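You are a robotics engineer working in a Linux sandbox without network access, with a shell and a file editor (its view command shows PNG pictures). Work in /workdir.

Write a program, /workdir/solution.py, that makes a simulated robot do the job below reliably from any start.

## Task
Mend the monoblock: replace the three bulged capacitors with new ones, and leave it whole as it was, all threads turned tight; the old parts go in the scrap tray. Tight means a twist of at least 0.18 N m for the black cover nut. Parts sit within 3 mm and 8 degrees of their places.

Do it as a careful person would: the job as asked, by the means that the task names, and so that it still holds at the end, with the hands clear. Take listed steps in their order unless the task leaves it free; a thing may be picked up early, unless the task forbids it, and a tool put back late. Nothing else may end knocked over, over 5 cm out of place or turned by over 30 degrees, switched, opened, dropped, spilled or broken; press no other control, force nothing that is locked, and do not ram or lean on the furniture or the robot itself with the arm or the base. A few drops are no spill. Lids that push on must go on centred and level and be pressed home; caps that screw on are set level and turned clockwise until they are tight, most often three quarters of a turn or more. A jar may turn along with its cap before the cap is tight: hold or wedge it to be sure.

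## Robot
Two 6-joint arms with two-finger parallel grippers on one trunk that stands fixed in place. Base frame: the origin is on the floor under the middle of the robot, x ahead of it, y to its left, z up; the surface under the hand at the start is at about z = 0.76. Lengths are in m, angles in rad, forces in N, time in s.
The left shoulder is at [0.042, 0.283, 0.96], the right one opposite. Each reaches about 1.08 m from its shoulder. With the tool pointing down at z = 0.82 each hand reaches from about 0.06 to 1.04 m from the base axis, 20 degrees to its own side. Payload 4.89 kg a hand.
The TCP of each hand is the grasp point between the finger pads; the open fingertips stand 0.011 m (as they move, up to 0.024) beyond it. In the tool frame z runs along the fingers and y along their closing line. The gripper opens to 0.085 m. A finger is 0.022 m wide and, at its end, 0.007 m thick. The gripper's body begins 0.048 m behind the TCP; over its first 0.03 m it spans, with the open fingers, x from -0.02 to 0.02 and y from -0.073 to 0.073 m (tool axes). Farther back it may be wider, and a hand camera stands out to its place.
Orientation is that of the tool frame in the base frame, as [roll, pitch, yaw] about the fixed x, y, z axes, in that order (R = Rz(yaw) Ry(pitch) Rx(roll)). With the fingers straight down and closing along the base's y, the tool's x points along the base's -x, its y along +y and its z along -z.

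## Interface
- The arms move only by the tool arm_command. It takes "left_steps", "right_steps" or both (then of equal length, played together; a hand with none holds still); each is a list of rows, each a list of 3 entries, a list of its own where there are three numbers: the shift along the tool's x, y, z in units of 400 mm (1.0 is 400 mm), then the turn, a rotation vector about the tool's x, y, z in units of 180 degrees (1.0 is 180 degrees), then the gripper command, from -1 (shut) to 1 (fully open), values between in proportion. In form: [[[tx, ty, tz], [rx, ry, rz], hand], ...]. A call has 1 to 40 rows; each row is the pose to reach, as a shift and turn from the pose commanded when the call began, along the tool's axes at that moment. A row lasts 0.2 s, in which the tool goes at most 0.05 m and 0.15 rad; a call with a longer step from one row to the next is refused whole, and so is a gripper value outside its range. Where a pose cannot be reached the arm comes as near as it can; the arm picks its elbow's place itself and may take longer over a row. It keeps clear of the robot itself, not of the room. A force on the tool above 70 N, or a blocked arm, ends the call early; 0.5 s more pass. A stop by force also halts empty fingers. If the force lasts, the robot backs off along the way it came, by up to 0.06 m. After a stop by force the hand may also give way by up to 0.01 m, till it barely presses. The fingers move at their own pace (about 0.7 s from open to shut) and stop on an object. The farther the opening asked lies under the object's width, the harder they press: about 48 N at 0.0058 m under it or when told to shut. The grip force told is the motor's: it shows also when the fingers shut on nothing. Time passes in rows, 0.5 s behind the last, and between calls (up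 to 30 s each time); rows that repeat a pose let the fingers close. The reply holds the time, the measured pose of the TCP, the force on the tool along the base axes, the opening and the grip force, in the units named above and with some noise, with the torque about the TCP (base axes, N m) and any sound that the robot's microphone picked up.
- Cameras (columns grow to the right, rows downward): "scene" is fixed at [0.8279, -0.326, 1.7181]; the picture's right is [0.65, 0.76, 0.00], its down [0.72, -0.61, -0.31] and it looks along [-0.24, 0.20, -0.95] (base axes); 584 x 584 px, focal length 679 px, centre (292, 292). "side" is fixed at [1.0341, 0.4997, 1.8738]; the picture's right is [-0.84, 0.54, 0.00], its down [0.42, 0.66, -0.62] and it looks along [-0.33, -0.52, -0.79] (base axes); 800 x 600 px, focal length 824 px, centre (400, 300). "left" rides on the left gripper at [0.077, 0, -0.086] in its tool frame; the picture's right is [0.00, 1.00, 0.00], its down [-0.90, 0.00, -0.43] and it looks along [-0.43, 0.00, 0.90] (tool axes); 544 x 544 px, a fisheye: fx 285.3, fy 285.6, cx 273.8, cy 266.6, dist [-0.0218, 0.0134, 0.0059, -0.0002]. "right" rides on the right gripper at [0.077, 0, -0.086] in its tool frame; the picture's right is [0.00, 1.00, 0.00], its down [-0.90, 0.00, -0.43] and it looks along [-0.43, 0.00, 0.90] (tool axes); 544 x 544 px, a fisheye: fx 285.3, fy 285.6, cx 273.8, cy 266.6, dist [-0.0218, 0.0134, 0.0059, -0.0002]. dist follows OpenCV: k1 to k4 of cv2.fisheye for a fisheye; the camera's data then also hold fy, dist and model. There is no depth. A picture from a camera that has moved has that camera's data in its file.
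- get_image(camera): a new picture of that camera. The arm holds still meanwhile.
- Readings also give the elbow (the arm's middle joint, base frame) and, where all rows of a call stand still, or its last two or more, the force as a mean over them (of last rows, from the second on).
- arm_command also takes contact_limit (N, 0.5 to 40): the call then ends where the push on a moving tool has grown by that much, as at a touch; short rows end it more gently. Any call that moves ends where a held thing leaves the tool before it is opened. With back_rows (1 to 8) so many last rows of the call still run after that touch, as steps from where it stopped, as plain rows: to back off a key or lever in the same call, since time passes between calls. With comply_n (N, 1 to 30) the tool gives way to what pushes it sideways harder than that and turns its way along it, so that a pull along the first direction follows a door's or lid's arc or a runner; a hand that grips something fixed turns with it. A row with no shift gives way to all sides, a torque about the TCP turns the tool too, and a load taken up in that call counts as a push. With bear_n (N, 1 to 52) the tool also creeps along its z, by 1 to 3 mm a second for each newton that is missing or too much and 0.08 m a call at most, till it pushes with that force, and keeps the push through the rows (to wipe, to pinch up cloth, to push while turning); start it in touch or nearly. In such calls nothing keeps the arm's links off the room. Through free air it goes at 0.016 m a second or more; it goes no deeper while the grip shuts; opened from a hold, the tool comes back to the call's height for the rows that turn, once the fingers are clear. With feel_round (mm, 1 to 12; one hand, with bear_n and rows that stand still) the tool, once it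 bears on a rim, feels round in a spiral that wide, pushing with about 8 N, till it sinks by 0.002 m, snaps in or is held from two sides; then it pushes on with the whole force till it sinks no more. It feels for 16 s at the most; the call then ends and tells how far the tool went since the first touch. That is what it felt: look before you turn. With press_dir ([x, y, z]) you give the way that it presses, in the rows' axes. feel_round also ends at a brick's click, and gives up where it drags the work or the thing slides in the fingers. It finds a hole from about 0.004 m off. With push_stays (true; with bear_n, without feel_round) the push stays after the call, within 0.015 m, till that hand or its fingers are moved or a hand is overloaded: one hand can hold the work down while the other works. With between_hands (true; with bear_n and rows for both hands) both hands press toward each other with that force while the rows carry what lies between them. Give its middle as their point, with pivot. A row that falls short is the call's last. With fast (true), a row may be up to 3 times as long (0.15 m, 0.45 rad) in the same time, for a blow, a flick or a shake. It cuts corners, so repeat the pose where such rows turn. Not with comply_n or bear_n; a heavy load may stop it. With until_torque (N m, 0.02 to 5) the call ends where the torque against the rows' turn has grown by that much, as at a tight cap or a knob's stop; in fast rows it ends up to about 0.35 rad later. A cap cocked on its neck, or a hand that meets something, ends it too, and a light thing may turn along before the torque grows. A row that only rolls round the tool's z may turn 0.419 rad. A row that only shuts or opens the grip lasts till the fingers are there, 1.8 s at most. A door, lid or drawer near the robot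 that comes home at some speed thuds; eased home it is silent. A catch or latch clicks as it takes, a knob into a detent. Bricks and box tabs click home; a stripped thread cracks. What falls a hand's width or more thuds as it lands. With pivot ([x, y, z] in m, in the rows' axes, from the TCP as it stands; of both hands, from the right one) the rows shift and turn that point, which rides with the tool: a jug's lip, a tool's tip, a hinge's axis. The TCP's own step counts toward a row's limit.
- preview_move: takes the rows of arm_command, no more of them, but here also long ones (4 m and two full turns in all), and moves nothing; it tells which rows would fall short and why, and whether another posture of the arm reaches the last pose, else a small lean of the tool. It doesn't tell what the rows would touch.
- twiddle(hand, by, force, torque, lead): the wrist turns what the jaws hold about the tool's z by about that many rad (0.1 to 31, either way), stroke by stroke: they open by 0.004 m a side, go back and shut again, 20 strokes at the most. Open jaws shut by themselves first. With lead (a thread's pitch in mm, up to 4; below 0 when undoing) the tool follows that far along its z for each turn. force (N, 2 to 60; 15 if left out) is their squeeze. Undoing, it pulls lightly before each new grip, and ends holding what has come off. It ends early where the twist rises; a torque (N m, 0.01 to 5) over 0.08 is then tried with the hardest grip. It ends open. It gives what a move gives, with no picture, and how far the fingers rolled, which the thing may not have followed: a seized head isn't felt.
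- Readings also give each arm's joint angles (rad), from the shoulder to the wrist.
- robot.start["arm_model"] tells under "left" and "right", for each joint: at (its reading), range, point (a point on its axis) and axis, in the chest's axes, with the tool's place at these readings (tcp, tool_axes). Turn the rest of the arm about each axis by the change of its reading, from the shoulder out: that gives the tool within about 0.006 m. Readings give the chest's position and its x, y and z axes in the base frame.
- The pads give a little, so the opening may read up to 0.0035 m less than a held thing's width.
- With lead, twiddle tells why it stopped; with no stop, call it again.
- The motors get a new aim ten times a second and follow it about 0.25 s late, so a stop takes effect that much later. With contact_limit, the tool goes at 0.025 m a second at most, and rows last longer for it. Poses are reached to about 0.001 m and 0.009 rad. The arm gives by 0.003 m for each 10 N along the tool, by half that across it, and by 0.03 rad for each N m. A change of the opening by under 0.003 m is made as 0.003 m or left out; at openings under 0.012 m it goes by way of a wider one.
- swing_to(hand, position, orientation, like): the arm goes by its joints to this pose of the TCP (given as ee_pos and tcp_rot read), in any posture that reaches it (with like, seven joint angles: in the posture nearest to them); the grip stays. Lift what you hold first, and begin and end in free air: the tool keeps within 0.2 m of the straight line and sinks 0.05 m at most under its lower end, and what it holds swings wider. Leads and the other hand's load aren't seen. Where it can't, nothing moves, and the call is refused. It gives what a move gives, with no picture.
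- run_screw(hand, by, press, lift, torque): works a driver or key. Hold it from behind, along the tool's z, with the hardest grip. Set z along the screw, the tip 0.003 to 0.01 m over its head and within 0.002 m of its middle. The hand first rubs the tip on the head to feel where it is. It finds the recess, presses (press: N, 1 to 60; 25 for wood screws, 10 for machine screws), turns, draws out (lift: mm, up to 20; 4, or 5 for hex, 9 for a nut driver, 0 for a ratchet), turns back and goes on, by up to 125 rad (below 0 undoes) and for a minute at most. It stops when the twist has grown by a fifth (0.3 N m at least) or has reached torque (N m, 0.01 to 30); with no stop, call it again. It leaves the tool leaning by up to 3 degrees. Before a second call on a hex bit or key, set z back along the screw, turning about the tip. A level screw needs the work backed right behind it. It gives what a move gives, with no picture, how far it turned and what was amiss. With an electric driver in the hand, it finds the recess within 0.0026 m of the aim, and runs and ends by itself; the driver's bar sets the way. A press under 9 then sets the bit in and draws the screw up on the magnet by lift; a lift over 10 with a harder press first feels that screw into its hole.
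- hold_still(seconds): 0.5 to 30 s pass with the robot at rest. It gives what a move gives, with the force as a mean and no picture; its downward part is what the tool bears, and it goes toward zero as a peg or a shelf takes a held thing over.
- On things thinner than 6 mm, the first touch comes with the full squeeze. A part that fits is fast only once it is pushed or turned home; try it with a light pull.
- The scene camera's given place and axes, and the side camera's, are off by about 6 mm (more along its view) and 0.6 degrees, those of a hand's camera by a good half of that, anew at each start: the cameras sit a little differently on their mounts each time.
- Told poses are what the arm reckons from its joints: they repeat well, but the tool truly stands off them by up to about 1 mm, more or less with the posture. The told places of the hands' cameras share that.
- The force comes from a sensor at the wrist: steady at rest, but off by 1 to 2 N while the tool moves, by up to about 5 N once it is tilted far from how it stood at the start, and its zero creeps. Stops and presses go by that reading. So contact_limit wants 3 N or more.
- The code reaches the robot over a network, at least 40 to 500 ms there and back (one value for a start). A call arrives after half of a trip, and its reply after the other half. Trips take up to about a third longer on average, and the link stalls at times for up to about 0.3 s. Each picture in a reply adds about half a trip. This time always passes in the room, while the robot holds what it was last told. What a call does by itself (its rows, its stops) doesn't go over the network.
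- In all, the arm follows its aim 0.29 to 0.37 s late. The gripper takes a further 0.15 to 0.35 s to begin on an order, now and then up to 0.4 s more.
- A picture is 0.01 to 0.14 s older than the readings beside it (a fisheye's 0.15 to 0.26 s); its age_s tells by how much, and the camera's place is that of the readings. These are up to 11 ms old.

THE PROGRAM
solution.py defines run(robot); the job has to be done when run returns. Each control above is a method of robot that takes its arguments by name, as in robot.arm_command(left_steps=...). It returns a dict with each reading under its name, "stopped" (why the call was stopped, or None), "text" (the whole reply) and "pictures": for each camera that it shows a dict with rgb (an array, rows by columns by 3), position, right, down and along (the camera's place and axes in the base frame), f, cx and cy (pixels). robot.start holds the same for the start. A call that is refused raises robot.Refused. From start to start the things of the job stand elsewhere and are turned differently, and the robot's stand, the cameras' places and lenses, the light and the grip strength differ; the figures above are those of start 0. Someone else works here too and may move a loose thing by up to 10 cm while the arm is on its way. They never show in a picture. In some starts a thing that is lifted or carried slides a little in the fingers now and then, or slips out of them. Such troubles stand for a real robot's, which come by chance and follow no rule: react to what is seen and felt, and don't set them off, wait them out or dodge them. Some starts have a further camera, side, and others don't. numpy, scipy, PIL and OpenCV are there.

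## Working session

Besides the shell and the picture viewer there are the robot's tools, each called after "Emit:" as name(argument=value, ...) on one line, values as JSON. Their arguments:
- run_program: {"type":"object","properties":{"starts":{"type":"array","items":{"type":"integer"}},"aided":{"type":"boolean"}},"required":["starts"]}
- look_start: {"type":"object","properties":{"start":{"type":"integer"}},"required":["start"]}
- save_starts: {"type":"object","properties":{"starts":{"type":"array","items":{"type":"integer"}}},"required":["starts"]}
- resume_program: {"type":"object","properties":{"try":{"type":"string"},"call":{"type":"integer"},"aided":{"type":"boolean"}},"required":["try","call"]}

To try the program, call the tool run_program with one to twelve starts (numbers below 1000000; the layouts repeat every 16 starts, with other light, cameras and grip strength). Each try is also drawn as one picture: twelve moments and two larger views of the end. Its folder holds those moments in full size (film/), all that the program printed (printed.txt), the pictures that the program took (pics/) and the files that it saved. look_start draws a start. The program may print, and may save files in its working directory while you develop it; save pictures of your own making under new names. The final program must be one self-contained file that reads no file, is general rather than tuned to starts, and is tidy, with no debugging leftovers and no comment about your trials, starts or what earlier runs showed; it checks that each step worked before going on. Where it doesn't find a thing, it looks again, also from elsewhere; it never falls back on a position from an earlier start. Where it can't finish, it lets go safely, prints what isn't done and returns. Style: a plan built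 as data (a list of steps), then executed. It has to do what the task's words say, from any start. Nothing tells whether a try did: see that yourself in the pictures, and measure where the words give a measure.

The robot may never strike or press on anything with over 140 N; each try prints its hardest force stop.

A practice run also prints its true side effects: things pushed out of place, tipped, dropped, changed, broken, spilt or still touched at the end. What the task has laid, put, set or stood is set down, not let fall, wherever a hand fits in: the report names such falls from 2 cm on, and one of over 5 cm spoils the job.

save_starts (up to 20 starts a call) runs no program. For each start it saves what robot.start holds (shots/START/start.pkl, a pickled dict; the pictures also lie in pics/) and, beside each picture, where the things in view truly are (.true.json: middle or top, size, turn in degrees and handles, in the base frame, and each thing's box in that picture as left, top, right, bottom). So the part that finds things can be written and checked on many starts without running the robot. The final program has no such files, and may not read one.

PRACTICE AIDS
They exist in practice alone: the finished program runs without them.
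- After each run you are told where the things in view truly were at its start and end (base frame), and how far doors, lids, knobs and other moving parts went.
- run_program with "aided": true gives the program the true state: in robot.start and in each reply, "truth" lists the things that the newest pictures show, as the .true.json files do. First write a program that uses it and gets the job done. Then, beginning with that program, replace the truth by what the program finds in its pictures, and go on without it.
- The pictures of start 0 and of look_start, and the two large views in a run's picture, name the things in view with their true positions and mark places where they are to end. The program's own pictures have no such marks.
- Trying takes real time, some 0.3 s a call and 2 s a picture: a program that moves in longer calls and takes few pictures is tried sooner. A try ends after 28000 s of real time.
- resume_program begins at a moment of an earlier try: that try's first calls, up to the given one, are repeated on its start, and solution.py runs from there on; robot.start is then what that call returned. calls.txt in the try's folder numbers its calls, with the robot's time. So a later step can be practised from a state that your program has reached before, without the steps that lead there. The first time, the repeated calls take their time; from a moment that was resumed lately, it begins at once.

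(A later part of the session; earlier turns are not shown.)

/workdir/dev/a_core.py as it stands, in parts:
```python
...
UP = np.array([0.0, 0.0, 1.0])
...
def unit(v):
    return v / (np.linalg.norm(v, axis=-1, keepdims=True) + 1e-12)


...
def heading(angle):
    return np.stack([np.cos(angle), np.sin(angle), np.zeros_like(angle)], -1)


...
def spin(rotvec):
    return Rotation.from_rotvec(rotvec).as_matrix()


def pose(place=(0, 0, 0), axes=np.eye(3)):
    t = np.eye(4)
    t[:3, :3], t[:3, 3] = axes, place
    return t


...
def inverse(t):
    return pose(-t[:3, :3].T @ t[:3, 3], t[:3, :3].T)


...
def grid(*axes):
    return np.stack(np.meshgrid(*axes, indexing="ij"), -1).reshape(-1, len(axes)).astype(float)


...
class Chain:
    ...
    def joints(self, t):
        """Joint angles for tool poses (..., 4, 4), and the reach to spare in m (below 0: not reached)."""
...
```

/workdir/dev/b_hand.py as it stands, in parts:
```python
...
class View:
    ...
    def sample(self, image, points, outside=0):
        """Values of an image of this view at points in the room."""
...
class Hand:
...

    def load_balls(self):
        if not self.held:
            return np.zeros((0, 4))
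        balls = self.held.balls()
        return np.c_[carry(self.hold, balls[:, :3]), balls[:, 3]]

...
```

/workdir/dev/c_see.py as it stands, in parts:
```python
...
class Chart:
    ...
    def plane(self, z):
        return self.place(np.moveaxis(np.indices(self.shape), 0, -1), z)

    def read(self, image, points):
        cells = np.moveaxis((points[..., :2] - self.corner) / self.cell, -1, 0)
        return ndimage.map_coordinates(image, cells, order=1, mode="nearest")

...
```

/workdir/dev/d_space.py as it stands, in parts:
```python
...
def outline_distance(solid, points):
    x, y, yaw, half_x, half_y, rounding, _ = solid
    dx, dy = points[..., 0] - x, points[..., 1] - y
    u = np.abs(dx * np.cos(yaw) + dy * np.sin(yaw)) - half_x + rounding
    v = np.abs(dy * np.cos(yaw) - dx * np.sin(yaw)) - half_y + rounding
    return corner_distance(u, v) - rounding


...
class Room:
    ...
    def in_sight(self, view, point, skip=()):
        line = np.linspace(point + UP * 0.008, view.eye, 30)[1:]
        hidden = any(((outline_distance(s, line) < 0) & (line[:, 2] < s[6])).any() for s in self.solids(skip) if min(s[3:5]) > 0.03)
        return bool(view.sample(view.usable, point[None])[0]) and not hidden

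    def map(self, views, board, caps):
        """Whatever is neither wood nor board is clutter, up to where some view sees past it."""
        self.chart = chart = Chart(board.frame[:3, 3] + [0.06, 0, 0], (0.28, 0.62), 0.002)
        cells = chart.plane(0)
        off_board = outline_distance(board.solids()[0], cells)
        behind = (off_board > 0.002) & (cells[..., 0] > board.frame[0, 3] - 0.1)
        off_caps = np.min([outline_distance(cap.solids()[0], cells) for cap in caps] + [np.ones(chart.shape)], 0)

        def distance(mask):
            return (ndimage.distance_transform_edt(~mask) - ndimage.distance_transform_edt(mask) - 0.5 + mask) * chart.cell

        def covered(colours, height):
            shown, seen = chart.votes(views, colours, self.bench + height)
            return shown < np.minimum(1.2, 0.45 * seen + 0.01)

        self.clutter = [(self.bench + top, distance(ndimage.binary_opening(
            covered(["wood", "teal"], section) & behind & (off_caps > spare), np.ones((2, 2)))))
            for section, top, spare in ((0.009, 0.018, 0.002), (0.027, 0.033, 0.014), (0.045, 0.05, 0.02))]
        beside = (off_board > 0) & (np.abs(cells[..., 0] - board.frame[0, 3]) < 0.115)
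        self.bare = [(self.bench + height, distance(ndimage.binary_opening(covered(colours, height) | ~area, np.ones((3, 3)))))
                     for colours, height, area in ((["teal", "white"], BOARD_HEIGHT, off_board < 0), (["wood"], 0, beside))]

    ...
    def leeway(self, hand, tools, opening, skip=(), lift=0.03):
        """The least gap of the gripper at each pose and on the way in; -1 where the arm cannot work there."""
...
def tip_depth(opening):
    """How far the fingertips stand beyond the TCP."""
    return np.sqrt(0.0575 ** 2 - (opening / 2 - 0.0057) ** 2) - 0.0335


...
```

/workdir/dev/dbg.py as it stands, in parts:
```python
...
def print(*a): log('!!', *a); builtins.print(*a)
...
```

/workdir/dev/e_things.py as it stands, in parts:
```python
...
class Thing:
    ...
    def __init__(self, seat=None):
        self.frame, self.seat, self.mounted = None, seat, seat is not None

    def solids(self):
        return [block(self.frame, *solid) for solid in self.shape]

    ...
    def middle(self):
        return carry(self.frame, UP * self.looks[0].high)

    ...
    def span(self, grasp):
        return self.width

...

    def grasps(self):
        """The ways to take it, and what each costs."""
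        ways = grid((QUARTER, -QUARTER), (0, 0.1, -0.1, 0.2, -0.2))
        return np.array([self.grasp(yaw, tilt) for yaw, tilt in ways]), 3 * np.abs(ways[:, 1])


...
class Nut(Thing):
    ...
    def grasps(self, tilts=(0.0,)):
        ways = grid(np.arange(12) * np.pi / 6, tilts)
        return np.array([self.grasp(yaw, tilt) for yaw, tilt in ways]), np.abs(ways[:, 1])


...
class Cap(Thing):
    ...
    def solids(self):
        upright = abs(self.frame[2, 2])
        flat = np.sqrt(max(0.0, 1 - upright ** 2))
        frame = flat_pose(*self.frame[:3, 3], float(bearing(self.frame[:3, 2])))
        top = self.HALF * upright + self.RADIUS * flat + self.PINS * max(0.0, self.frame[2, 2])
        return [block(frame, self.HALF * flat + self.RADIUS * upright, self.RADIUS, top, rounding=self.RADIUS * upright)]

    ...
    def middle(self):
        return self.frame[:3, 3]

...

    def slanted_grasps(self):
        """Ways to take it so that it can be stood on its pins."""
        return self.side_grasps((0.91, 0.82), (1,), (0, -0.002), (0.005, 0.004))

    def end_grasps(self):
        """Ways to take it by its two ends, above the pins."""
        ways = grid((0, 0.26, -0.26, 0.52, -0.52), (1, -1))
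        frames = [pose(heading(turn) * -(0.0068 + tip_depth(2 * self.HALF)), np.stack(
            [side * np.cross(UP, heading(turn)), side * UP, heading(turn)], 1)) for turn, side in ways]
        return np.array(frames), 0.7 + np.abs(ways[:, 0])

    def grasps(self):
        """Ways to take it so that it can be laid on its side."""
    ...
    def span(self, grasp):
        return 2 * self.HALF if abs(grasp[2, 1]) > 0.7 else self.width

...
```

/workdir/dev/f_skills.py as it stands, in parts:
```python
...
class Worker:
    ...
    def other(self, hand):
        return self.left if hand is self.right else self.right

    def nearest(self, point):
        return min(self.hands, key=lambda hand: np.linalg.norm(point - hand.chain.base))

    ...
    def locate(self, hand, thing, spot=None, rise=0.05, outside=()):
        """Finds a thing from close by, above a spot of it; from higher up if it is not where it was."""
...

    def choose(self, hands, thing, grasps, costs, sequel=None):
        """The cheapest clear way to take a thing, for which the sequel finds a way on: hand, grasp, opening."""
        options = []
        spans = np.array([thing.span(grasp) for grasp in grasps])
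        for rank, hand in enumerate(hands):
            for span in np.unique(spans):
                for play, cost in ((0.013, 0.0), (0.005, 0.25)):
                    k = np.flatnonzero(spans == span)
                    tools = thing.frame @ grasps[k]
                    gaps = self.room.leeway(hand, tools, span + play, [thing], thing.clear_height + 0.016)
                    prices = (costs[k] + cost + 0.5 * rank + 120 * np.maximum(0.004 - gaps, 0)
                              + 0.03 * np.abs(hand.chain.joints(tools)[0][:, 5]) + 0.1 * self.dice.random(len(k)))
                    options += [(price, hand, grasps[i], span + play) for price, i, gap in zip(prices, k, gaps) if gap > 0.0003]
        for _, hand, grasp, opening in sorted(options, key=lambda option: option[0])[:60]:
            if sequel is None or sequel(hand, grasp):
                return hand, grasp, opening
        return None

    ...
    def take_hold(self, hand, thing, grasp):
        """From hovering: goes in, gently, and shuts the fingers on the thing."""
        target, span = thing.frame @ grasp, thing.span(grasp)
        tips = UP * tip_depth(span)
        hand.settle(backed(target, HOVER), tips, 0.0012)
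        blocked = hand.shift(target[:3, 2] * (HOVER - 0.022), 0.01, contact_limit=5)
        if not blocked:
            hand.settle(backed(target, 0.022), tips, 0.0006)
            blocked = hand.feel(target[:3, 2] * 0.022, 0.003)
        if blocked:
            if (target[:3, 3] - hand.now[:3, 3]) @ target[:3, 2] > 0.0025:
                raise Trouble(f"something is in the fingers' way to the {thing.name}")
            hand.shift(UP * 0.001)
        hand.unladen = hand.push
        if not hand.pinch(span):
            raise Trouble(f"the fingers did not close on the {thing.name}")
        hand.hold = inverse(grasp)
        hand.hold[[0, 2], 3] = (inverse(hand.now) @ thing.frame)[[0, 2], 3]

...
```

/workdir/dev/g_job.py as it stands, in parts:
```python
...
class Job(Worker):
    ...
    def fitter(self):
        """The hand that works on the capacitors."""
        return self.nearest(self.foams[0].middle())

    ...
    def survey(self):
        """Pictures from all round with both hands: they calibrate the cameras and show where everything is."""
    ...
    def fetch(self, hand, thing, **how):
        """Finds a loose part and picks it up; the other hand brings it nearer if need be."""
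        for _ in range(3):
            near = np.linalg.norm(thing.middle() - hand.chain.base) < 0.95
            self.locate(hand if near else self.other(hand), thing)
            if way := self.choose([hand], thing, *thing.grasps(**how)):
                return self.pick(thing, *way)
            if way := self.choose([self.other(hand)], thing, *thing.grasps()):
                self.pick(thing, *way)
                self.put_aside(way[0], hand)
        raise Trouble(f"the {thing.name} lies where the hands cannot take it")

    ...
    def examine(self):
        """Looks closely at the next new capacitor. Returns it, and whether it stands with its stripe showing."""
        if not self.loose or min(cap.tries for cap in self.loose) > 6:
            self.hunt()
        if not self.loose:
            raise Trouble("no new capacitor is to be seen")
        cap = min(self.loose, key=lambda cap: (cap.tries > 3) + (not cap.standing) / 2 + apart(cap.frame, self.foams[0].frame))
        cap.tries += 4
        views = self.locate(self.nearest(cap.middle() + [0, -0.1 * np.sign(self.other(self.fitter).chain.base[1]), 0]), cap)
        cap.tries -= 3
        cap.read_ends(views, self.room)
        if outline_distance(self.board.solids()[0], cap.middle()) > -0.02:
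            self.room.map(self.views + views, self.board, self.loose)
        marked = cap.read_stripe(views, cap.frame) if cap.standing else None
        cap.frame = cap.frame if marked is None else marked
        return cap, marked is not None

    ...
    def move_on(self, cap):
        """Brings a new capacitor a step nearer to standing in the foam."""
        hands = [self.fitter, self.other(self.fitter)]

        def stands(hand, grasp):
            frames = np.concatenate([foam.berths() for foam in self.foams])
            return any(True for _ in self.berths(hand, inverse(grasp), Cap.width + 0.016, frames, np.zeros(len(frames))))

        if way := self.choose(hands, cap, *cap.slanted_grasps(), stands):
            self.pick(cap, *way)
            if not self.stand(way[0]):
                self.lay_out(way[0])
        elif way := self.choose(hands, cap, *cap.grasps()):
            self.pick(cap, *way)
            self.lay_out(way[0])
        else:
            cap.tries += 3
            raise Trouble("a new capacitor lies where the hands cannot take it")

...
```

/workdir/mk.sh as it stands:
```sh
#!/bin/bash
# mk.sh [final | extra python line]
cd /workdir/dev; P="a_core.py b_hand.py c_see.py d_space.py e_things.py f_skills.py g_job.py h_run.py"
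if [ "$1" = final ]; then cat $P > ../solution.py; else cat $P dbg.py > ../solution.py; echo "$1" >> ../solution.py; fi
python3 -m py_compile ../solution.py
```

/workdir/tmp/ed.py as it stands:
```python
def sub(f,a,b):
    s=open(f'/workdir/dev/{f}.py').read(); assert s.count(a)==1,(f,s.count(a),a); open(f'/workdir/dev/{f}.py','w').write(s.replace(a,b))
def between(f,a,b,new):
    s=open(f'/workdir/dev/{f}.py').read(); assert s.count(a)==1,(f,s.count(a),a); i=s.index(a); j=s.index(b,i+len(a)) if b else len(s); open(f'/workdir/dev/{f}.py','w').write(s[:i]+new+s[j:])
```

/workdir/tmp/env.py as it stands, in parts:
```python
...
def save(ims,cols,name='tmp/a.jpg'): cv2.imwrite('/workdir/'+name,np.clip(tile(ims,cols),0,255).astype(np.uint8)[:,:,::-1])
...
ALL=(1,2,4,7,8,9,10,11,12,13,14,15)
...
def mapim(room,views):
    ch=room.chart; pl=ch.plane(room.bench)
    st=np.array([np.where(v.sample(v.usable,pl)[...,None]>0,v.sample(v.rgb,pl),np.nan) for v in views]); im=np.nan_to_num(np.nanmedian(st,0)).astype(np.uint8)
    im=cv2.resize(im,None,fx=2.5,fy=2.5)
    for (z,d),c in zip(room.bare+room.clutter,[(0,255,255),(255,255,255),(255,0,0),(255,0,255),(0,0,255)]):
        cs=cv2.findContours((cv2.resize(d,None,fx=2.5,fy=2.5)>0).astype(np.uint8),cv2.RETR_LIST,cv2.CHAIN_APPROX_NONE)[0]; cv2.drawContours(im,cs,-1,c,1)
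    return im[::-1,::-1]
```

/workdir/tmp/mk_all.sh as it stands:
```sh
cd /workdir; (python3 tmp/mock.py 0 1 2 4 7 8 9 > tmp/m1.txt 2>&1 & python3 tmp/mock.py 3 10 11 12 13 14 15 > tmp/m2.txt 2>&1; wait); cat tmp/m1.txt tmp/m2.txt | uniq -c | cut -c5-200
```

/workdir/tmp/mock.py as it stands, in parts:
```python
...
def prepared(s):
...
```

```bash
cd /workdir && V=1 python3 tmp/mock.py 2 13 | cut -c1-150 | grep -v "nut\|set left"; cat > tmp/t1.py <<'E'
__name__='x'; exec(open('/workdir/tmp/mock.py').read())
ims=[]
for s in (2,13):
    robot,job=prepared(s); vs,T=survey(s); im=mapim(job.room,vs); ims.append(im[150:600,500:1450])
    for c in job.spares: print(s,c.frame[:3,3].round(3),c.frame[:3,2].round(2))
save(ims,1)
E
python3 tmp/t1.py
```

```text
=== start 2 3
     set right True [ 0.718 -0.08   0.772]
     pick cover right [ 0.838 -0.01   0.867] z [-0. -0. -1.] 0.025
     set right True [ 0.818 -0.53   0.76 ]
     pick hold-down bar right [ 0.86  -0.01   0.846] z [ 0.  0. -1.] 0.020999999999999998
     set right True [0.728 0.02  0.772]
     press [0.815 0.079 0.819] [ 0.3  -0.52 -0.8 ]
     set right True [ 0.795 -0.315  0.799]
     press [0.822 0.038 0.819] [ 0.61 -0.   -0.8 ]
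     set right True [ 0.795 -0.315  0.799]
     press [0.839 0.007 0.819] [-0.3  -0.52 -0.8 ]
     set right True [ 0.855 -0.337  0.799]
     pick new capacitor right [ 0.828 -0.141  0.803] z [-0.  0. -1.] 0.043
     set right True [0.778 0.14  0.784]
     pick new capacitor right [ 0.733 -0.166  0.803] z [ 0.51  0.34 -0.79] 0.038
     set right True [ 0.858 -0.163  0.8  ]
     pick new capacitor right [ 0.858 -0.163  0.819] z [ 0.14  0.14 -0.98] 0.038
  step 10 fit a new capacitor : a new capacitor lies where the hands cannot take it ['fit_new', 'move_on']
     pick new capacitor right [0.778 0.14  0.803] z [ 0.53 -0.31 -0.79] 0.038
     set right True [ 0.858 -0.163  0.8  ]
     pick new capacitor right [ 0.858 -0.163  0.819] z [ 0. -0. -1.] 0.038
  step 11 fit a new capacitor : a new capacitor lies where the hands cannot take it ['fit_new', 'move_on']
  step 11 fit a new capacitor : a new capacitor lies where the hands cannot take it ['fit_new', 'move_on']
  step 11 fit a new capacitor : a new capacitor lies where the hands cannot take it ['fit_new', 'move_on']
  done to 11 calls 276 t 615 cpu 12
=== start 13 3
     set right True [ 0.668 -0.07   0.772]
     pick cover left [ 0.789 -0.01   0.867] z [ 0. -0. -1.] 0.025
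     pick hold-down bar left [ 0.811 -0.01   0.846] z [-0. -0. -1.] 0.020999999999999998
     press [0.766 0.079 0.82 ] [ 0.3  -0.52 -0.8 ]
     set right True [ 0.725 -0.342  0.799]
     press [0.781 0.038 0.82 ] [ 0.61 -0.   -0.8 ]
     set right True [ 0.813 -0.342  0.799]
     press [0.79  0.007 0.82 ] [-0.3  -0.52 -0.8 ]
     set right True [ 0.725 -0.342  0.799]
     pick new capacitor right [ 0.808 -0.246  0.819] z [ 0.11 -0.05 -0.99] 0.038
     pick new capacitor right [ 0.692 -0.156  0.803] z [-0.57  0.22 -0.79] 0.038
     set right True [ 0.809 -0.163  0.8  ]
     pick new capacitor right [ 0.809 -0.163  0.819] z [-0.  0. -1.] 0.038
  step 11 fit a new capacitor : a new capacitor lies where the hands cannot take it ['fit_new', 'move_on']
  step 11 fit a new capacitor : a new capacitor lies where the hands cannot take it ['fit_new', 'move_on']
  step 11 fit a new capacitor : a new capacitor lies where the hands cannot take it ['fit_new', 'move_on']
  done to 11 calls 220 t 504 cpu 11
2 [0.944 0.025 0.772] [ 0.51 -0.86 -0.  ]
2 [ 0.828 -0.141  0.784] [-1.    0.02  0.  ]
2 [ 0.733 -0.166  0.784] [ 0.83  0.56 -0.  ]
13 [ 0.692 -0.156  0.784] [-0.93  0.36 -0.  ]
13 [0.886 0.023 0.773] [0. 1. 0.]
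13 [ 0.808 -0.246  0.8  ] [ 0. -0. -1.]
```

View /workdir/tmp/a.jpg

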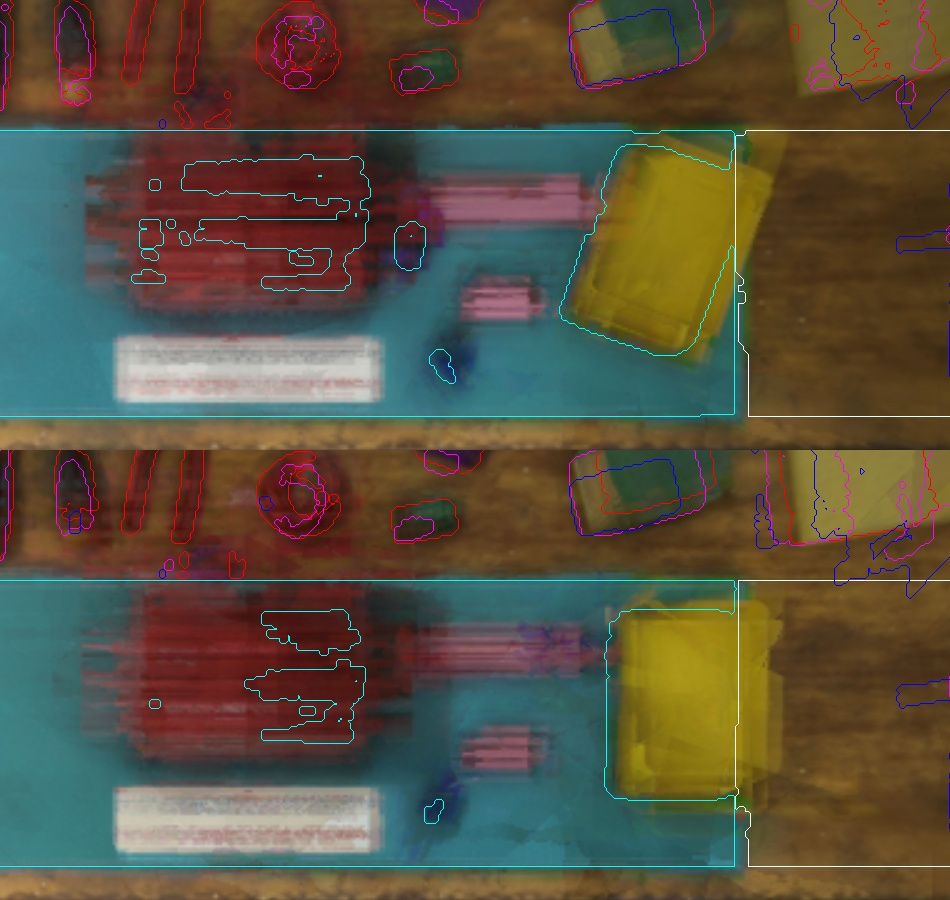

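```bash
cd /workdir && cat > tmp/t1.py <<'E'
__name__='x'; exec(open('/workdir/tmp/mock.py').read())
for s,i in ((2,0),(13,1)):
    robot,job=prepared(s); room=job.room; cap=job.spares[i]
    for t in job.nuts+[job.cover,job.bar]+job.bulged: t.frame=None; t.mounted=False
    for clear in (0,1):
        if clear:
            cells=room.chart.plane(0); near=cells[...,0]<job.board.frame[0,3]+0.115+0.022
            room.clutter=[(z,(lambda m:(ndimage.distance_transform_edt(~m)-ndimage.distance_transform_edt(m)-0.5+m)*0.002)((d<0)&~near)) for z,d in room.clutter]
        for nm in ('slanted_grasps','grasps'):
            g,c=getattr(cap,nm)()
            for hand in job.hands:
                sp=np.array([cap.span(x) for x in g])
                for w in np.unique(sp):
                    gap=room.leeway(hand,cap.frame@g[sp==w],w+0.005,[cap],0.023); k=np.argmax(gap); t=(cap.frame@g[sp==w])[k]
                    print(s,clear,nm,hand.side,w,len(gap),'reach',(gap>-1).sum(),'ok',(gap>0.0003).sum(),'%.4f'%gap.max(),t[:3,2].round(2),t[:3,1].round(2))
E
python3 tmp/t1.py
```

```text
2 0 slanted_grasps right 0.025 40 reach 8 ok 0 -0.0230 [ 0.65 -0.32 -0.68] [0.74 0.45 0.5 ]
2 0 slanted_grasps left 0.025 40 reach 40 ok 0 -0.0071 [ 0.14 -0.63 -0.76] [ 0.83  0.5  -0.26]
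2 0 grasps right 0.025 810 reach 132 ok 0 -0.0092 [ 0.32  0.42 -0.85] [0.74 0.45 0.5 ]
2 0 grasps right 0.03 10 reach 2 ok 0 -0.0028 [ 0.43  0.26 -0.87] [ 0.51 -0.86 -0.  ]
2 0 grasps left 0.025 810 reach 276 ok 0 -0.0054 [ 0.2  -0.33 -0.92] [0.86 0.51 0.  ]
2 0 grasps left 0.03 10 reach 2 ok 0 -0.0028 [ 0.43  0.26 -0.87] [ 0.51 -0.86 -0.  ]
2 1 slanted_grasps right 0.025 40 reach 8 ok 0 -0.0230 [ 0.65 -0.32 -0.68] [0.74 0.45 0.5 ]
2 1 slanted_grasps left 0.025 40 reach 40 ok 0 -0.0071 [ 0.14 -0.63 -0.76] [ 0.83  0.5  -0.26]
2 1 grasps right 0.025 810 reach 132 ok 0 -0.0092 [ 0.32  0.42 -0.85] [0.74 0.45 0.5 ]
2 1 grasps right 0.03 10 reach 2 ok 0 -0.0028 [ 0.43  0.26 -0.87] [ 0.51 -0.86 -0.  ]
2 1 grasps left 0.025 810 reach 276 ok 0 -0.0046 [ 0.2  -0.33 -0.92] [0.86 0.51 0.  ]
2 1 grasps left 0.03 10 reach 2 ok 0 -0.0028 [ 0.43  0.26 -0.87] [ 0.51 -0.86 -0.  ]
13 0 slanted_grasps right 0.025 40 reach 28 ok 0 -0.0081 [ 0.    0.61 -0.79] [-1.  0.  0.]
13 0 slanted_grasps left 0.025 40 reach 4 ok 0 -0.0225 [ 0.39  0.61 -0.68] [-0.87  0.   -0.5 ]
13 0 grasps right 0.025 810 reach 314 ok 0 -0.0020 [ 0.    0.2  -0.98] [-1.  0.  0.]
13 0 grasps right 0.03 10 reach 4 ok 0 -0.0007 [ 0.26 -0.   -0.97] [0. 1. 0.]
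13 0 grasps left 0.025 810 reach 382 ok 0 -0.0018 [ 0.  0. -1.] [-1.  0.  0.]
13 0 grasps left 0.03 10 reach 4 ok 0 -0.0007 [ 0.26 -0.   -0.97] [0. 1. 0.]
13 1 slanted_grasps right 0.025 40 reach 28 ok 0 -0.0081 [ 0.    0.61 -0.79] [-1.  0.  0.]
13 1 slanted_grasps left 0.025 40 reach 4 ok 0 -0.0225 [ 0.39  0.61 -0.68] [-0.87  0.   -0.5 ]
13 1 grasps right 0.025 810 reach 314 ok 0 -0.0020 [ 0.    0.2  -0.98] [-1.  0.  0.]
13 1 grasps right 0.03 10 reach 4 ok 2 0.0056 [ 0.26 -0.   -0.97] [0. 1. 0.]
13 1 grasps left 0.025 810 reach 382 ok 0 -0.0018 [ 0.  0. -1.] [-1.  0.  0.]
13 1 grasps left 0.03 10 reach 4 ok 2 0.0056 [ 0.26 -0.   -0.97] [0. 1. 0.]
```

```bash
cd /workdir && cat > tmp/t1.py <<'E'
__name__='x'; exec(open('/workdir/tmp/mock.py').read())
ims=[]
for s in ALL:
    robot,job=prepared(s); room=job.room; vs,T=survey(s)
    for cap in job.spares:
        p=cap.frame[:3,3]
        if outline_distance(job.board.solids()[0],p)>-0.005:
            c=[v for v in vs if room.in_sight(v,p)]; v=max(c,key=lambda v:unit(v.eye-p)[2]-np.linalg.norm(v.eye-p))
            g=grid(np.arange(0.05,-0.05,-0.0004),np.arange(0.05,-0.05,-0.0004),[0]).reshape(250,250,3)+p
            im=v.sample(v.rgb,g).astype(np.uint8).copy()
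            d=room.chart.read(room.clutter[0][1],g); cv2.drawContours(im,cv2.findContours((d<0).astype(np.uint8),cv2.RETR_LIST,cv2.CHAIN_APPROX_NONE)[0],-1,(255,255,0),1)
            cv2.putText(im,'%d %.3f %.3f'%(s,p[0],p[1]),(2,14),0,0.5,(255,255,255),1); ims.append(im)
save(ims,4)
E
python3 tmp/t1.py
```

```text
(no output)
```

View /workdir/tmp/a.jpg

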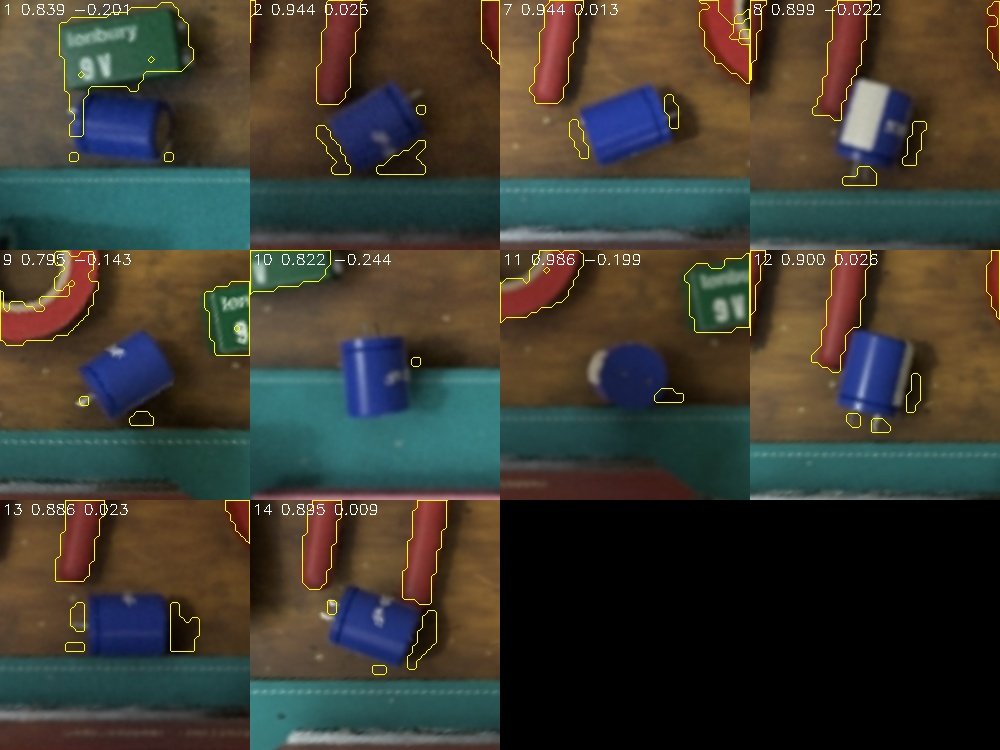

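```bash
cd /workdir && python3 - <<'E'
exec(open('/workdir/tmp/ed.py').read())
sub('d_space','''        self.clutter = [(self.bench + top, distance(ndimage.binary_opening(
            covered(["wood", "teal"], section) & behind & (off_caps > spare), np.ones((2, 2)))))
            for section, top, spare in ((0.009, 0.018, 0.002), (0.027, 0.033, 0.014), (0.045, 0.05, 0.02))]
''','''        def without_specks(mask):
            patches = ndimage.label(ndimage.binary_opening(mask, np.ones((2, 2))))[0]
            return (patches > 0) & (np.bincount(patches.ravel())[patches] > 60)

        self.clutter = [(self.bench + top, distance(without_specks(covered(["wood", "teal"], section) & behind & (off_caps > spare))))
                        for section, top, spare in ((0.009, 0.018, 0.002), (0.027, 0.033, 0.014), (0.045, 0.05, 0.02))]
''')
E
rm tmp/prep{1,2,4,7,8,9,10,11,12,13,14,15}.pkl; cat > tmp/t1.py <<'E'
__name__='x'; exec(open('/workdir/tmp/mock.py').read())
for s in ALL:
    robot,job=prepared(s); room=job.room
    for t in job.nuts+[job.cover,job.bar]+job.bulged: t.frame=None; t.mounted=False
    for cap in job.spares:
        out=[]
        for nm in ('slanted_grasps','grasps'):
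            g,c=getattr(cap,nm)(); sp=np.array([cap.span(x) for x in g])
            for w in np.unique(sp):
                out.append(nm[:2]+'%d '%(w*1000)+'/'.join('%.1f'%(1000*room.leeway(hand,cap.frame@g[sp==w],w+0.005,[cap],0.023).max()) for hand in job.hands).replace('-1000.0','x'))
        print(s,cap.frame[:3,3].round(3),cap.frame[:3,2].round(1),*out,sep='  ')
    if s==2:
        cap=job.spares[0]; t=cap.frame@cap.end_grasps()[0]; q,sp=job.left.chain.joints(t); print(np.c_[t[:,:3,2],q[:,3:],sp,room.leeway(job.left,t,0.035,[cap],0.023)].round(3))
E
python3 tmp/t1.py
```

```text
1  [ 0.839 -0.201  0.771]  [ 0.1  1.  -0. ]  sl25 -5.2/x  gr25 -4.7/-4.7  gr30 0.6/-0.5
1  [ 0.643 -0.302  0.784]  [-0.9  0.5 -0. ]  sl25 1.7/x  gr25 8.8/8.7  gr30 16.9/12.0
1  [0.642 0.019 0.783]  [ 0.6 -0.8 -0. ]  sl25 3.0/3.0  gr25 9.8/9.8  gr30 11.2/11.2
2  [0.944 0.025 0.772]  [ 0.5 -0.9 -0. ]  sl25 -23.0/-7.1  gr25 -9.2/-4.6  gr30 -2.8/-2.8
2  [ 0.828 -0.141  0.784]  [-1.  0.  0.]  sl25 x/x  gr25 2.2/1.4  gr30 6.3/5.1
2  [ 0.733 -0.166  0.784]  [ 0.8  0.6 -0. ]  sl25 3.7/3.7  gr25 11.8/11.8  gr30 19.1/19.1
[[-0.     0.    -1.     1.474  1.571 -2.32  -0.046 -1.   ]
 [-0.     0.    -1.     1.474  1.571  0.822 -0.046 -1.   ]
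 [ 0.22   0.132 -0.966  1.669  1.77  -2.281 -0.01  -1.   ]
 [ 0.22   0.132 -0.966  1.669  1.77   0.861 -0.01  -1.   ]
 [-0.22  -0.132 -0.966  1.279  1.391 -2.388 -0.091 -1.   ]
 [-0.22  -0.132 -0.966  1.279  1.391  0.754 -0.091 -1.   ]
 [ 0.426  0.256 -0.868  2.13   1.982 -2.276  0.024 -0.003]
 [ 0.426  0.256 -0.868  2.13   1.982  0.865  0.024 -0.003]
 [-0.426 -0.256 -0.868  1.075  1.234 -2.484 -0.138 -1.   ]
 [-0.426 -0.256 -0.868  1.075  1.234  0.658 -0.138 -1.   ]]
4  [ 0.735 -0.104  0.784]  [-0.9 -0.4  0. ]  sl25 x/-1.7  gr25 11.5/11.5  gr30 13.7/13.7
4  [ 0.901 -0.146  0.784]  [-0.5  0.9 -0. ]  sl25 -1.7/x  gr25 6.5/1.9  gr30 8.1/x
4  [ 0.712 -0.171  0.784]  [-1.  0.  0.]  sl25 3.0/x  gr25 11.1/11.1  gr30 19.5/19.5
7  [ 0.721 -0.181  0.784]  [ 0.4 -0.9 -0. ]  sl25 3.6/3.6  gr25 11.6/11.6  gr30 20.1/20.1
7  [0.944 0.013 0.772]  [ 0.3 -0.9 -0. ]  sl25 -22.7/-3.3  gr25 -2.9/-0.2  gr30 5.8/-2.5
7  [ 0.779 -0.148  0.784]  [0.5 0.9 0. ]  sl25 3.3/-1.8  gr25 9.9/9.4  gr30 4.8/2.3
8  [ 0.696 -0.27   0.784]  [ 0.2 -1.  -0. ]  sl25 0.2/0.2  gr25 4.3/4.3  gr30 14.0/14.0
8  [ 0.708 -0.19   0.784]  [1. 0. 0.]  sl25 3.2/3.2  gr25 9.9/9.9  gr30 14.4/11.4
8  [ 0.899 -0.022  0.772]  [ 1.  -0.3 -0. ]  sl25 -7.0/-7.0  gr25 0.3/-2.1  gr30 4.7/x
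9  [ 0.768 -0.324  0.784]  [-0.1 -1.  -0. ]  sl25 7.8/2.9  gr25 11.5/4.4  gr30 19.9/x
9  [ 0.795 -0.143  0.773]  [-0.5  0.9 -0. ]  sl25 -0.5/x  gr25 4.3/1.3  gr30 9.1/5.5
9  [ 0.677 -0.293  0.784]  [ 0.3  1.  -0. ]  sl25 -3.8/x  gr25 1.7/1.7  gr30 7.5/7.5
10  [ 0.621 -0.122  0.784]  [ 0.8 -0.6  0. ]  sl25 2.9/2.9  gr25 11.0/11.0  gr30 19.4/19.4
10  [ 0.822 -0.244  0.784]  [ 1.   0.1 -0. ]  sl25 3.6/3.6  gr25 11.7/6.1  gr30 20.1/14.0
10  [ 0.64  -0.038  0.784]  [-0.9 -0.4  0. ]  sl25 -2.2/-2.2  gr25 11.0/11.0  gr30 9.6/9.6
11  [ 0.779 -0.143  0.784]  [0.2 1.  0. ]  sl25 3.6/-5.8  gr25 11.7/11.7  gr30 20.1/17.2
11  [ 0.788 -0.299  0.785]  [-0.2  1.   0. ]  sl25 3.4/x  gr25 7.8/6.1  gr30 17.3/x
11  [ 0.986 -0.199  0.777]  [ 0. -0.  1.]  gr25 1.8/x
12  [ 0.659 -0.08   0.785]  [ 0.9 -0.5  0. ]  sl25 4.0/4.0  gr25 12.1/12.1  gr30 20.5/20.5
12  [ 0.751 -0.159  0.785]  [-0.9 -0.5 -0. ]  sl25 x/-19.4  gr25 6.2/6.2  gr30 6.6/6.6
12  [0.9   0.026 0.773]  [-1.   0.2 -0. ]  sl25 x/x  gr25 1.1/-0.7  gr30 4.9/-0.9
13  [ 0.692 -0.156  0.784]  [-0.9  0.4 -0. ]  sl25 3.0/x  gr25 11.1/11.1  gr30 13.5/13.5
13  [0.886 0.023 0.773]  [0. 1. 0.]  sl25 -4.2/-22.5  gr25 -2.0/-1.8  gr30 5.6/5.6
13  [ 0.808 -0.246  0.8  ]  [ 0. -0. -1.]  sl25 6.9/6.9  gr25 12.0/12.0
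14  [ 0.843 -0.285  0.784]  [ 0.4  0.9 -0. ]  sl25 -2.9/x  gr25 4.3/-4.2  gr30 9.7/x
14  [0.895 0.009 0.771]  [0.3 0.9 0. ]  sl25 -7.8/-11.7  gr25 -2.2/-1.1  gr30 2.7/2.7
14  [ 0.829 -0.182  0.784]  [ 0.8 -0.6 -0. ]  sl25 -8.0/-8.0  gr25 -3.3/-5.0  gr30 1.9/x
15  [ 0.605 -0.219  0.784]  [-1.   0.2 -0. ]  sl25 3.0/x  gr25 11.1/11.1  gr30 19.5/19.5
15  [ 0.62  -0.047  0.785]  [ 0.4 -0.9  0. ]  sl25 3.6/3.6  gr25 11.7/11.7  gr30 20.1/20.1
15  [0.777 0.15  0.785]  [0.6 0.8 0. ]  sl25 -1.5/-1.5  gr25 11.7/11.7  gr30 17.3/20.1
```

```bash
cd /workdir && python3 - <<'E'
exec(open('/workdir/tmp/ed.py').read())
between('e_things','    def end_grasps(self):','    def grasps(self):\n        """Ways to take it so that it can be laid','''    def end_grasps(self):
        """Ways to take it by its two ends, above the pins."""
        ways = grid(np.arange(-4, 5) * 0.13, (1, -1), (0, 0.005, -0.005), (0, 0.1, -0.1))
        frames = [pose(axes=np.stack([side * np.cross(UP, heading(turn)), side * UP, heading(turn)], 1))
                  @ pose((offset, 0, -0.0068), spin([cant, 0, 0])) @ pose(-UP * tip_depth(2 * self.HALF)) for turn, side, offset, cant in ways]
        return np.array(frames), 0.7 + np.abs(ways) @ (1, 0, 40, 5)

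''')
sub('e_things','''        self.frame, self.seat, self.mounted = None, seat, seat is not None
''','''        self.frame, self.seat, self.mounted, self.misses = None, seat, seat is not None, 0
''')
sub('f_skills','''sequel=None):
        """The cheapest clear''','''sequel=None, least=0.0005):
        """The cheapest clear''')
sub('f_skills','''+ 0.1 * self.dice.random(len(k)))''','''+ (0.1 + 0.5 * thing.misses) * self.dice.random(len(k)))''')
sub('f_skills','''if gap > 0.0003]''','''if gap > least]''')
sub('f_skills','''        tips = UP * tip_depth(span)
''','''        tips = UP * tip_depth(span)
        thing.misses += 1
''')
sub('f_skills','''        hand.hold = inverse(grasp)
''','''        hand.hold, thing.misses = inverse(grasp), 0
''')
sub('g_job','''        if way := self.choose(hands, cap, *cap.slanted_grasps(), stands):''','''        if cap.misses < 2 and (way := self.choose(hands, cap, *cap.slanted_grasps(), stands, 0.0015)):''')
sub('g_job','''        elif way := self.choose(hands, cap, *cap.grasps()):''','''        elif way := self.choose(hands, cap, *cap.grasps()) or self.choose(hands, cap, *cap.grasps(), least=-0.003):''')
sub('g_job','''        views = self.locate(self.nearest(cap.middle() + [0, -0.1 * np.sign(self.other(self.fitter).chain.base[1]), 0]), cap)
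''','''        views = self.locate(self.fitter if self.fitter.reaches(cap.middle()) else self.nearest(cap.middle()), cap)
''')
sub('g_job','''            near = np.linalg.norm(thing.middle() - hand.chain.base) < 0.95
            self.locate(hand if near else self.other(hand), thing)
''','''            self.locate(hand if hand.reaches(thing.middle()) else self.nearest(thing.middle()), thing)
''')
sub('b_hand','''    def load_balls(self):''','''    def reaches(self, point):
        return np.linalg.norm((point - self.chain.base)[:2]) < 0.93

    def load_balls(self):''')
E
bash tmp/mk_all.sh; df -h /workdir | tail -1; du -sh runs
```

```text
  1 === start 0 3
  1   done to 16 calls 319 t 721 cpu 11
  1 === start 1 3
  1   done to 16 calls 332 t 740 cpu 12
  1 === start 2 3
  1   done to 16 calls 349 t 770 cpu 12
  1 === start 4 3
  1   done to 16 calls 332 t 725 cpu 10
  1 === start 7 3
  1   done to 16 calls 335 t 742 cpu 9
  1 === start 8 3
  1   done to 16 calls 345 t 760 cpu 11
  1 === start 9 3
  1   done to 16 calls 332 t 735 cpu 11
  1 === start 3 3
  1   done to 16 calls 319 t 719 cpu 10
  1 === start 10 3
  1   done to 16 calls 319 t 704 cpu 10
  1 === start 11 3
  1   done to 16 calls 315 t 693 cpu 8
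  1 === start 12 3
  1   done to 16 calls 334 t 755 cpu 11
  1 === start 13 3
  1   done to 16 calls 323 t 733 cpu 10
  1 === start 14 3
  1   done to 16 calls 347 t 779 cpu 10
  1 === start 15 3
  1   done to 16 calls 346 t 767 cpu 11
/dev/vda        252G  2.8G   79G   4% /
1.3G	runs
```

```bash
cd /workdir && ./mk.sh && rm -rf runs/00[1-9]_*/v*.pkl runs/01[0-2]_*/v*.pkl
```

```text
(no output)
```

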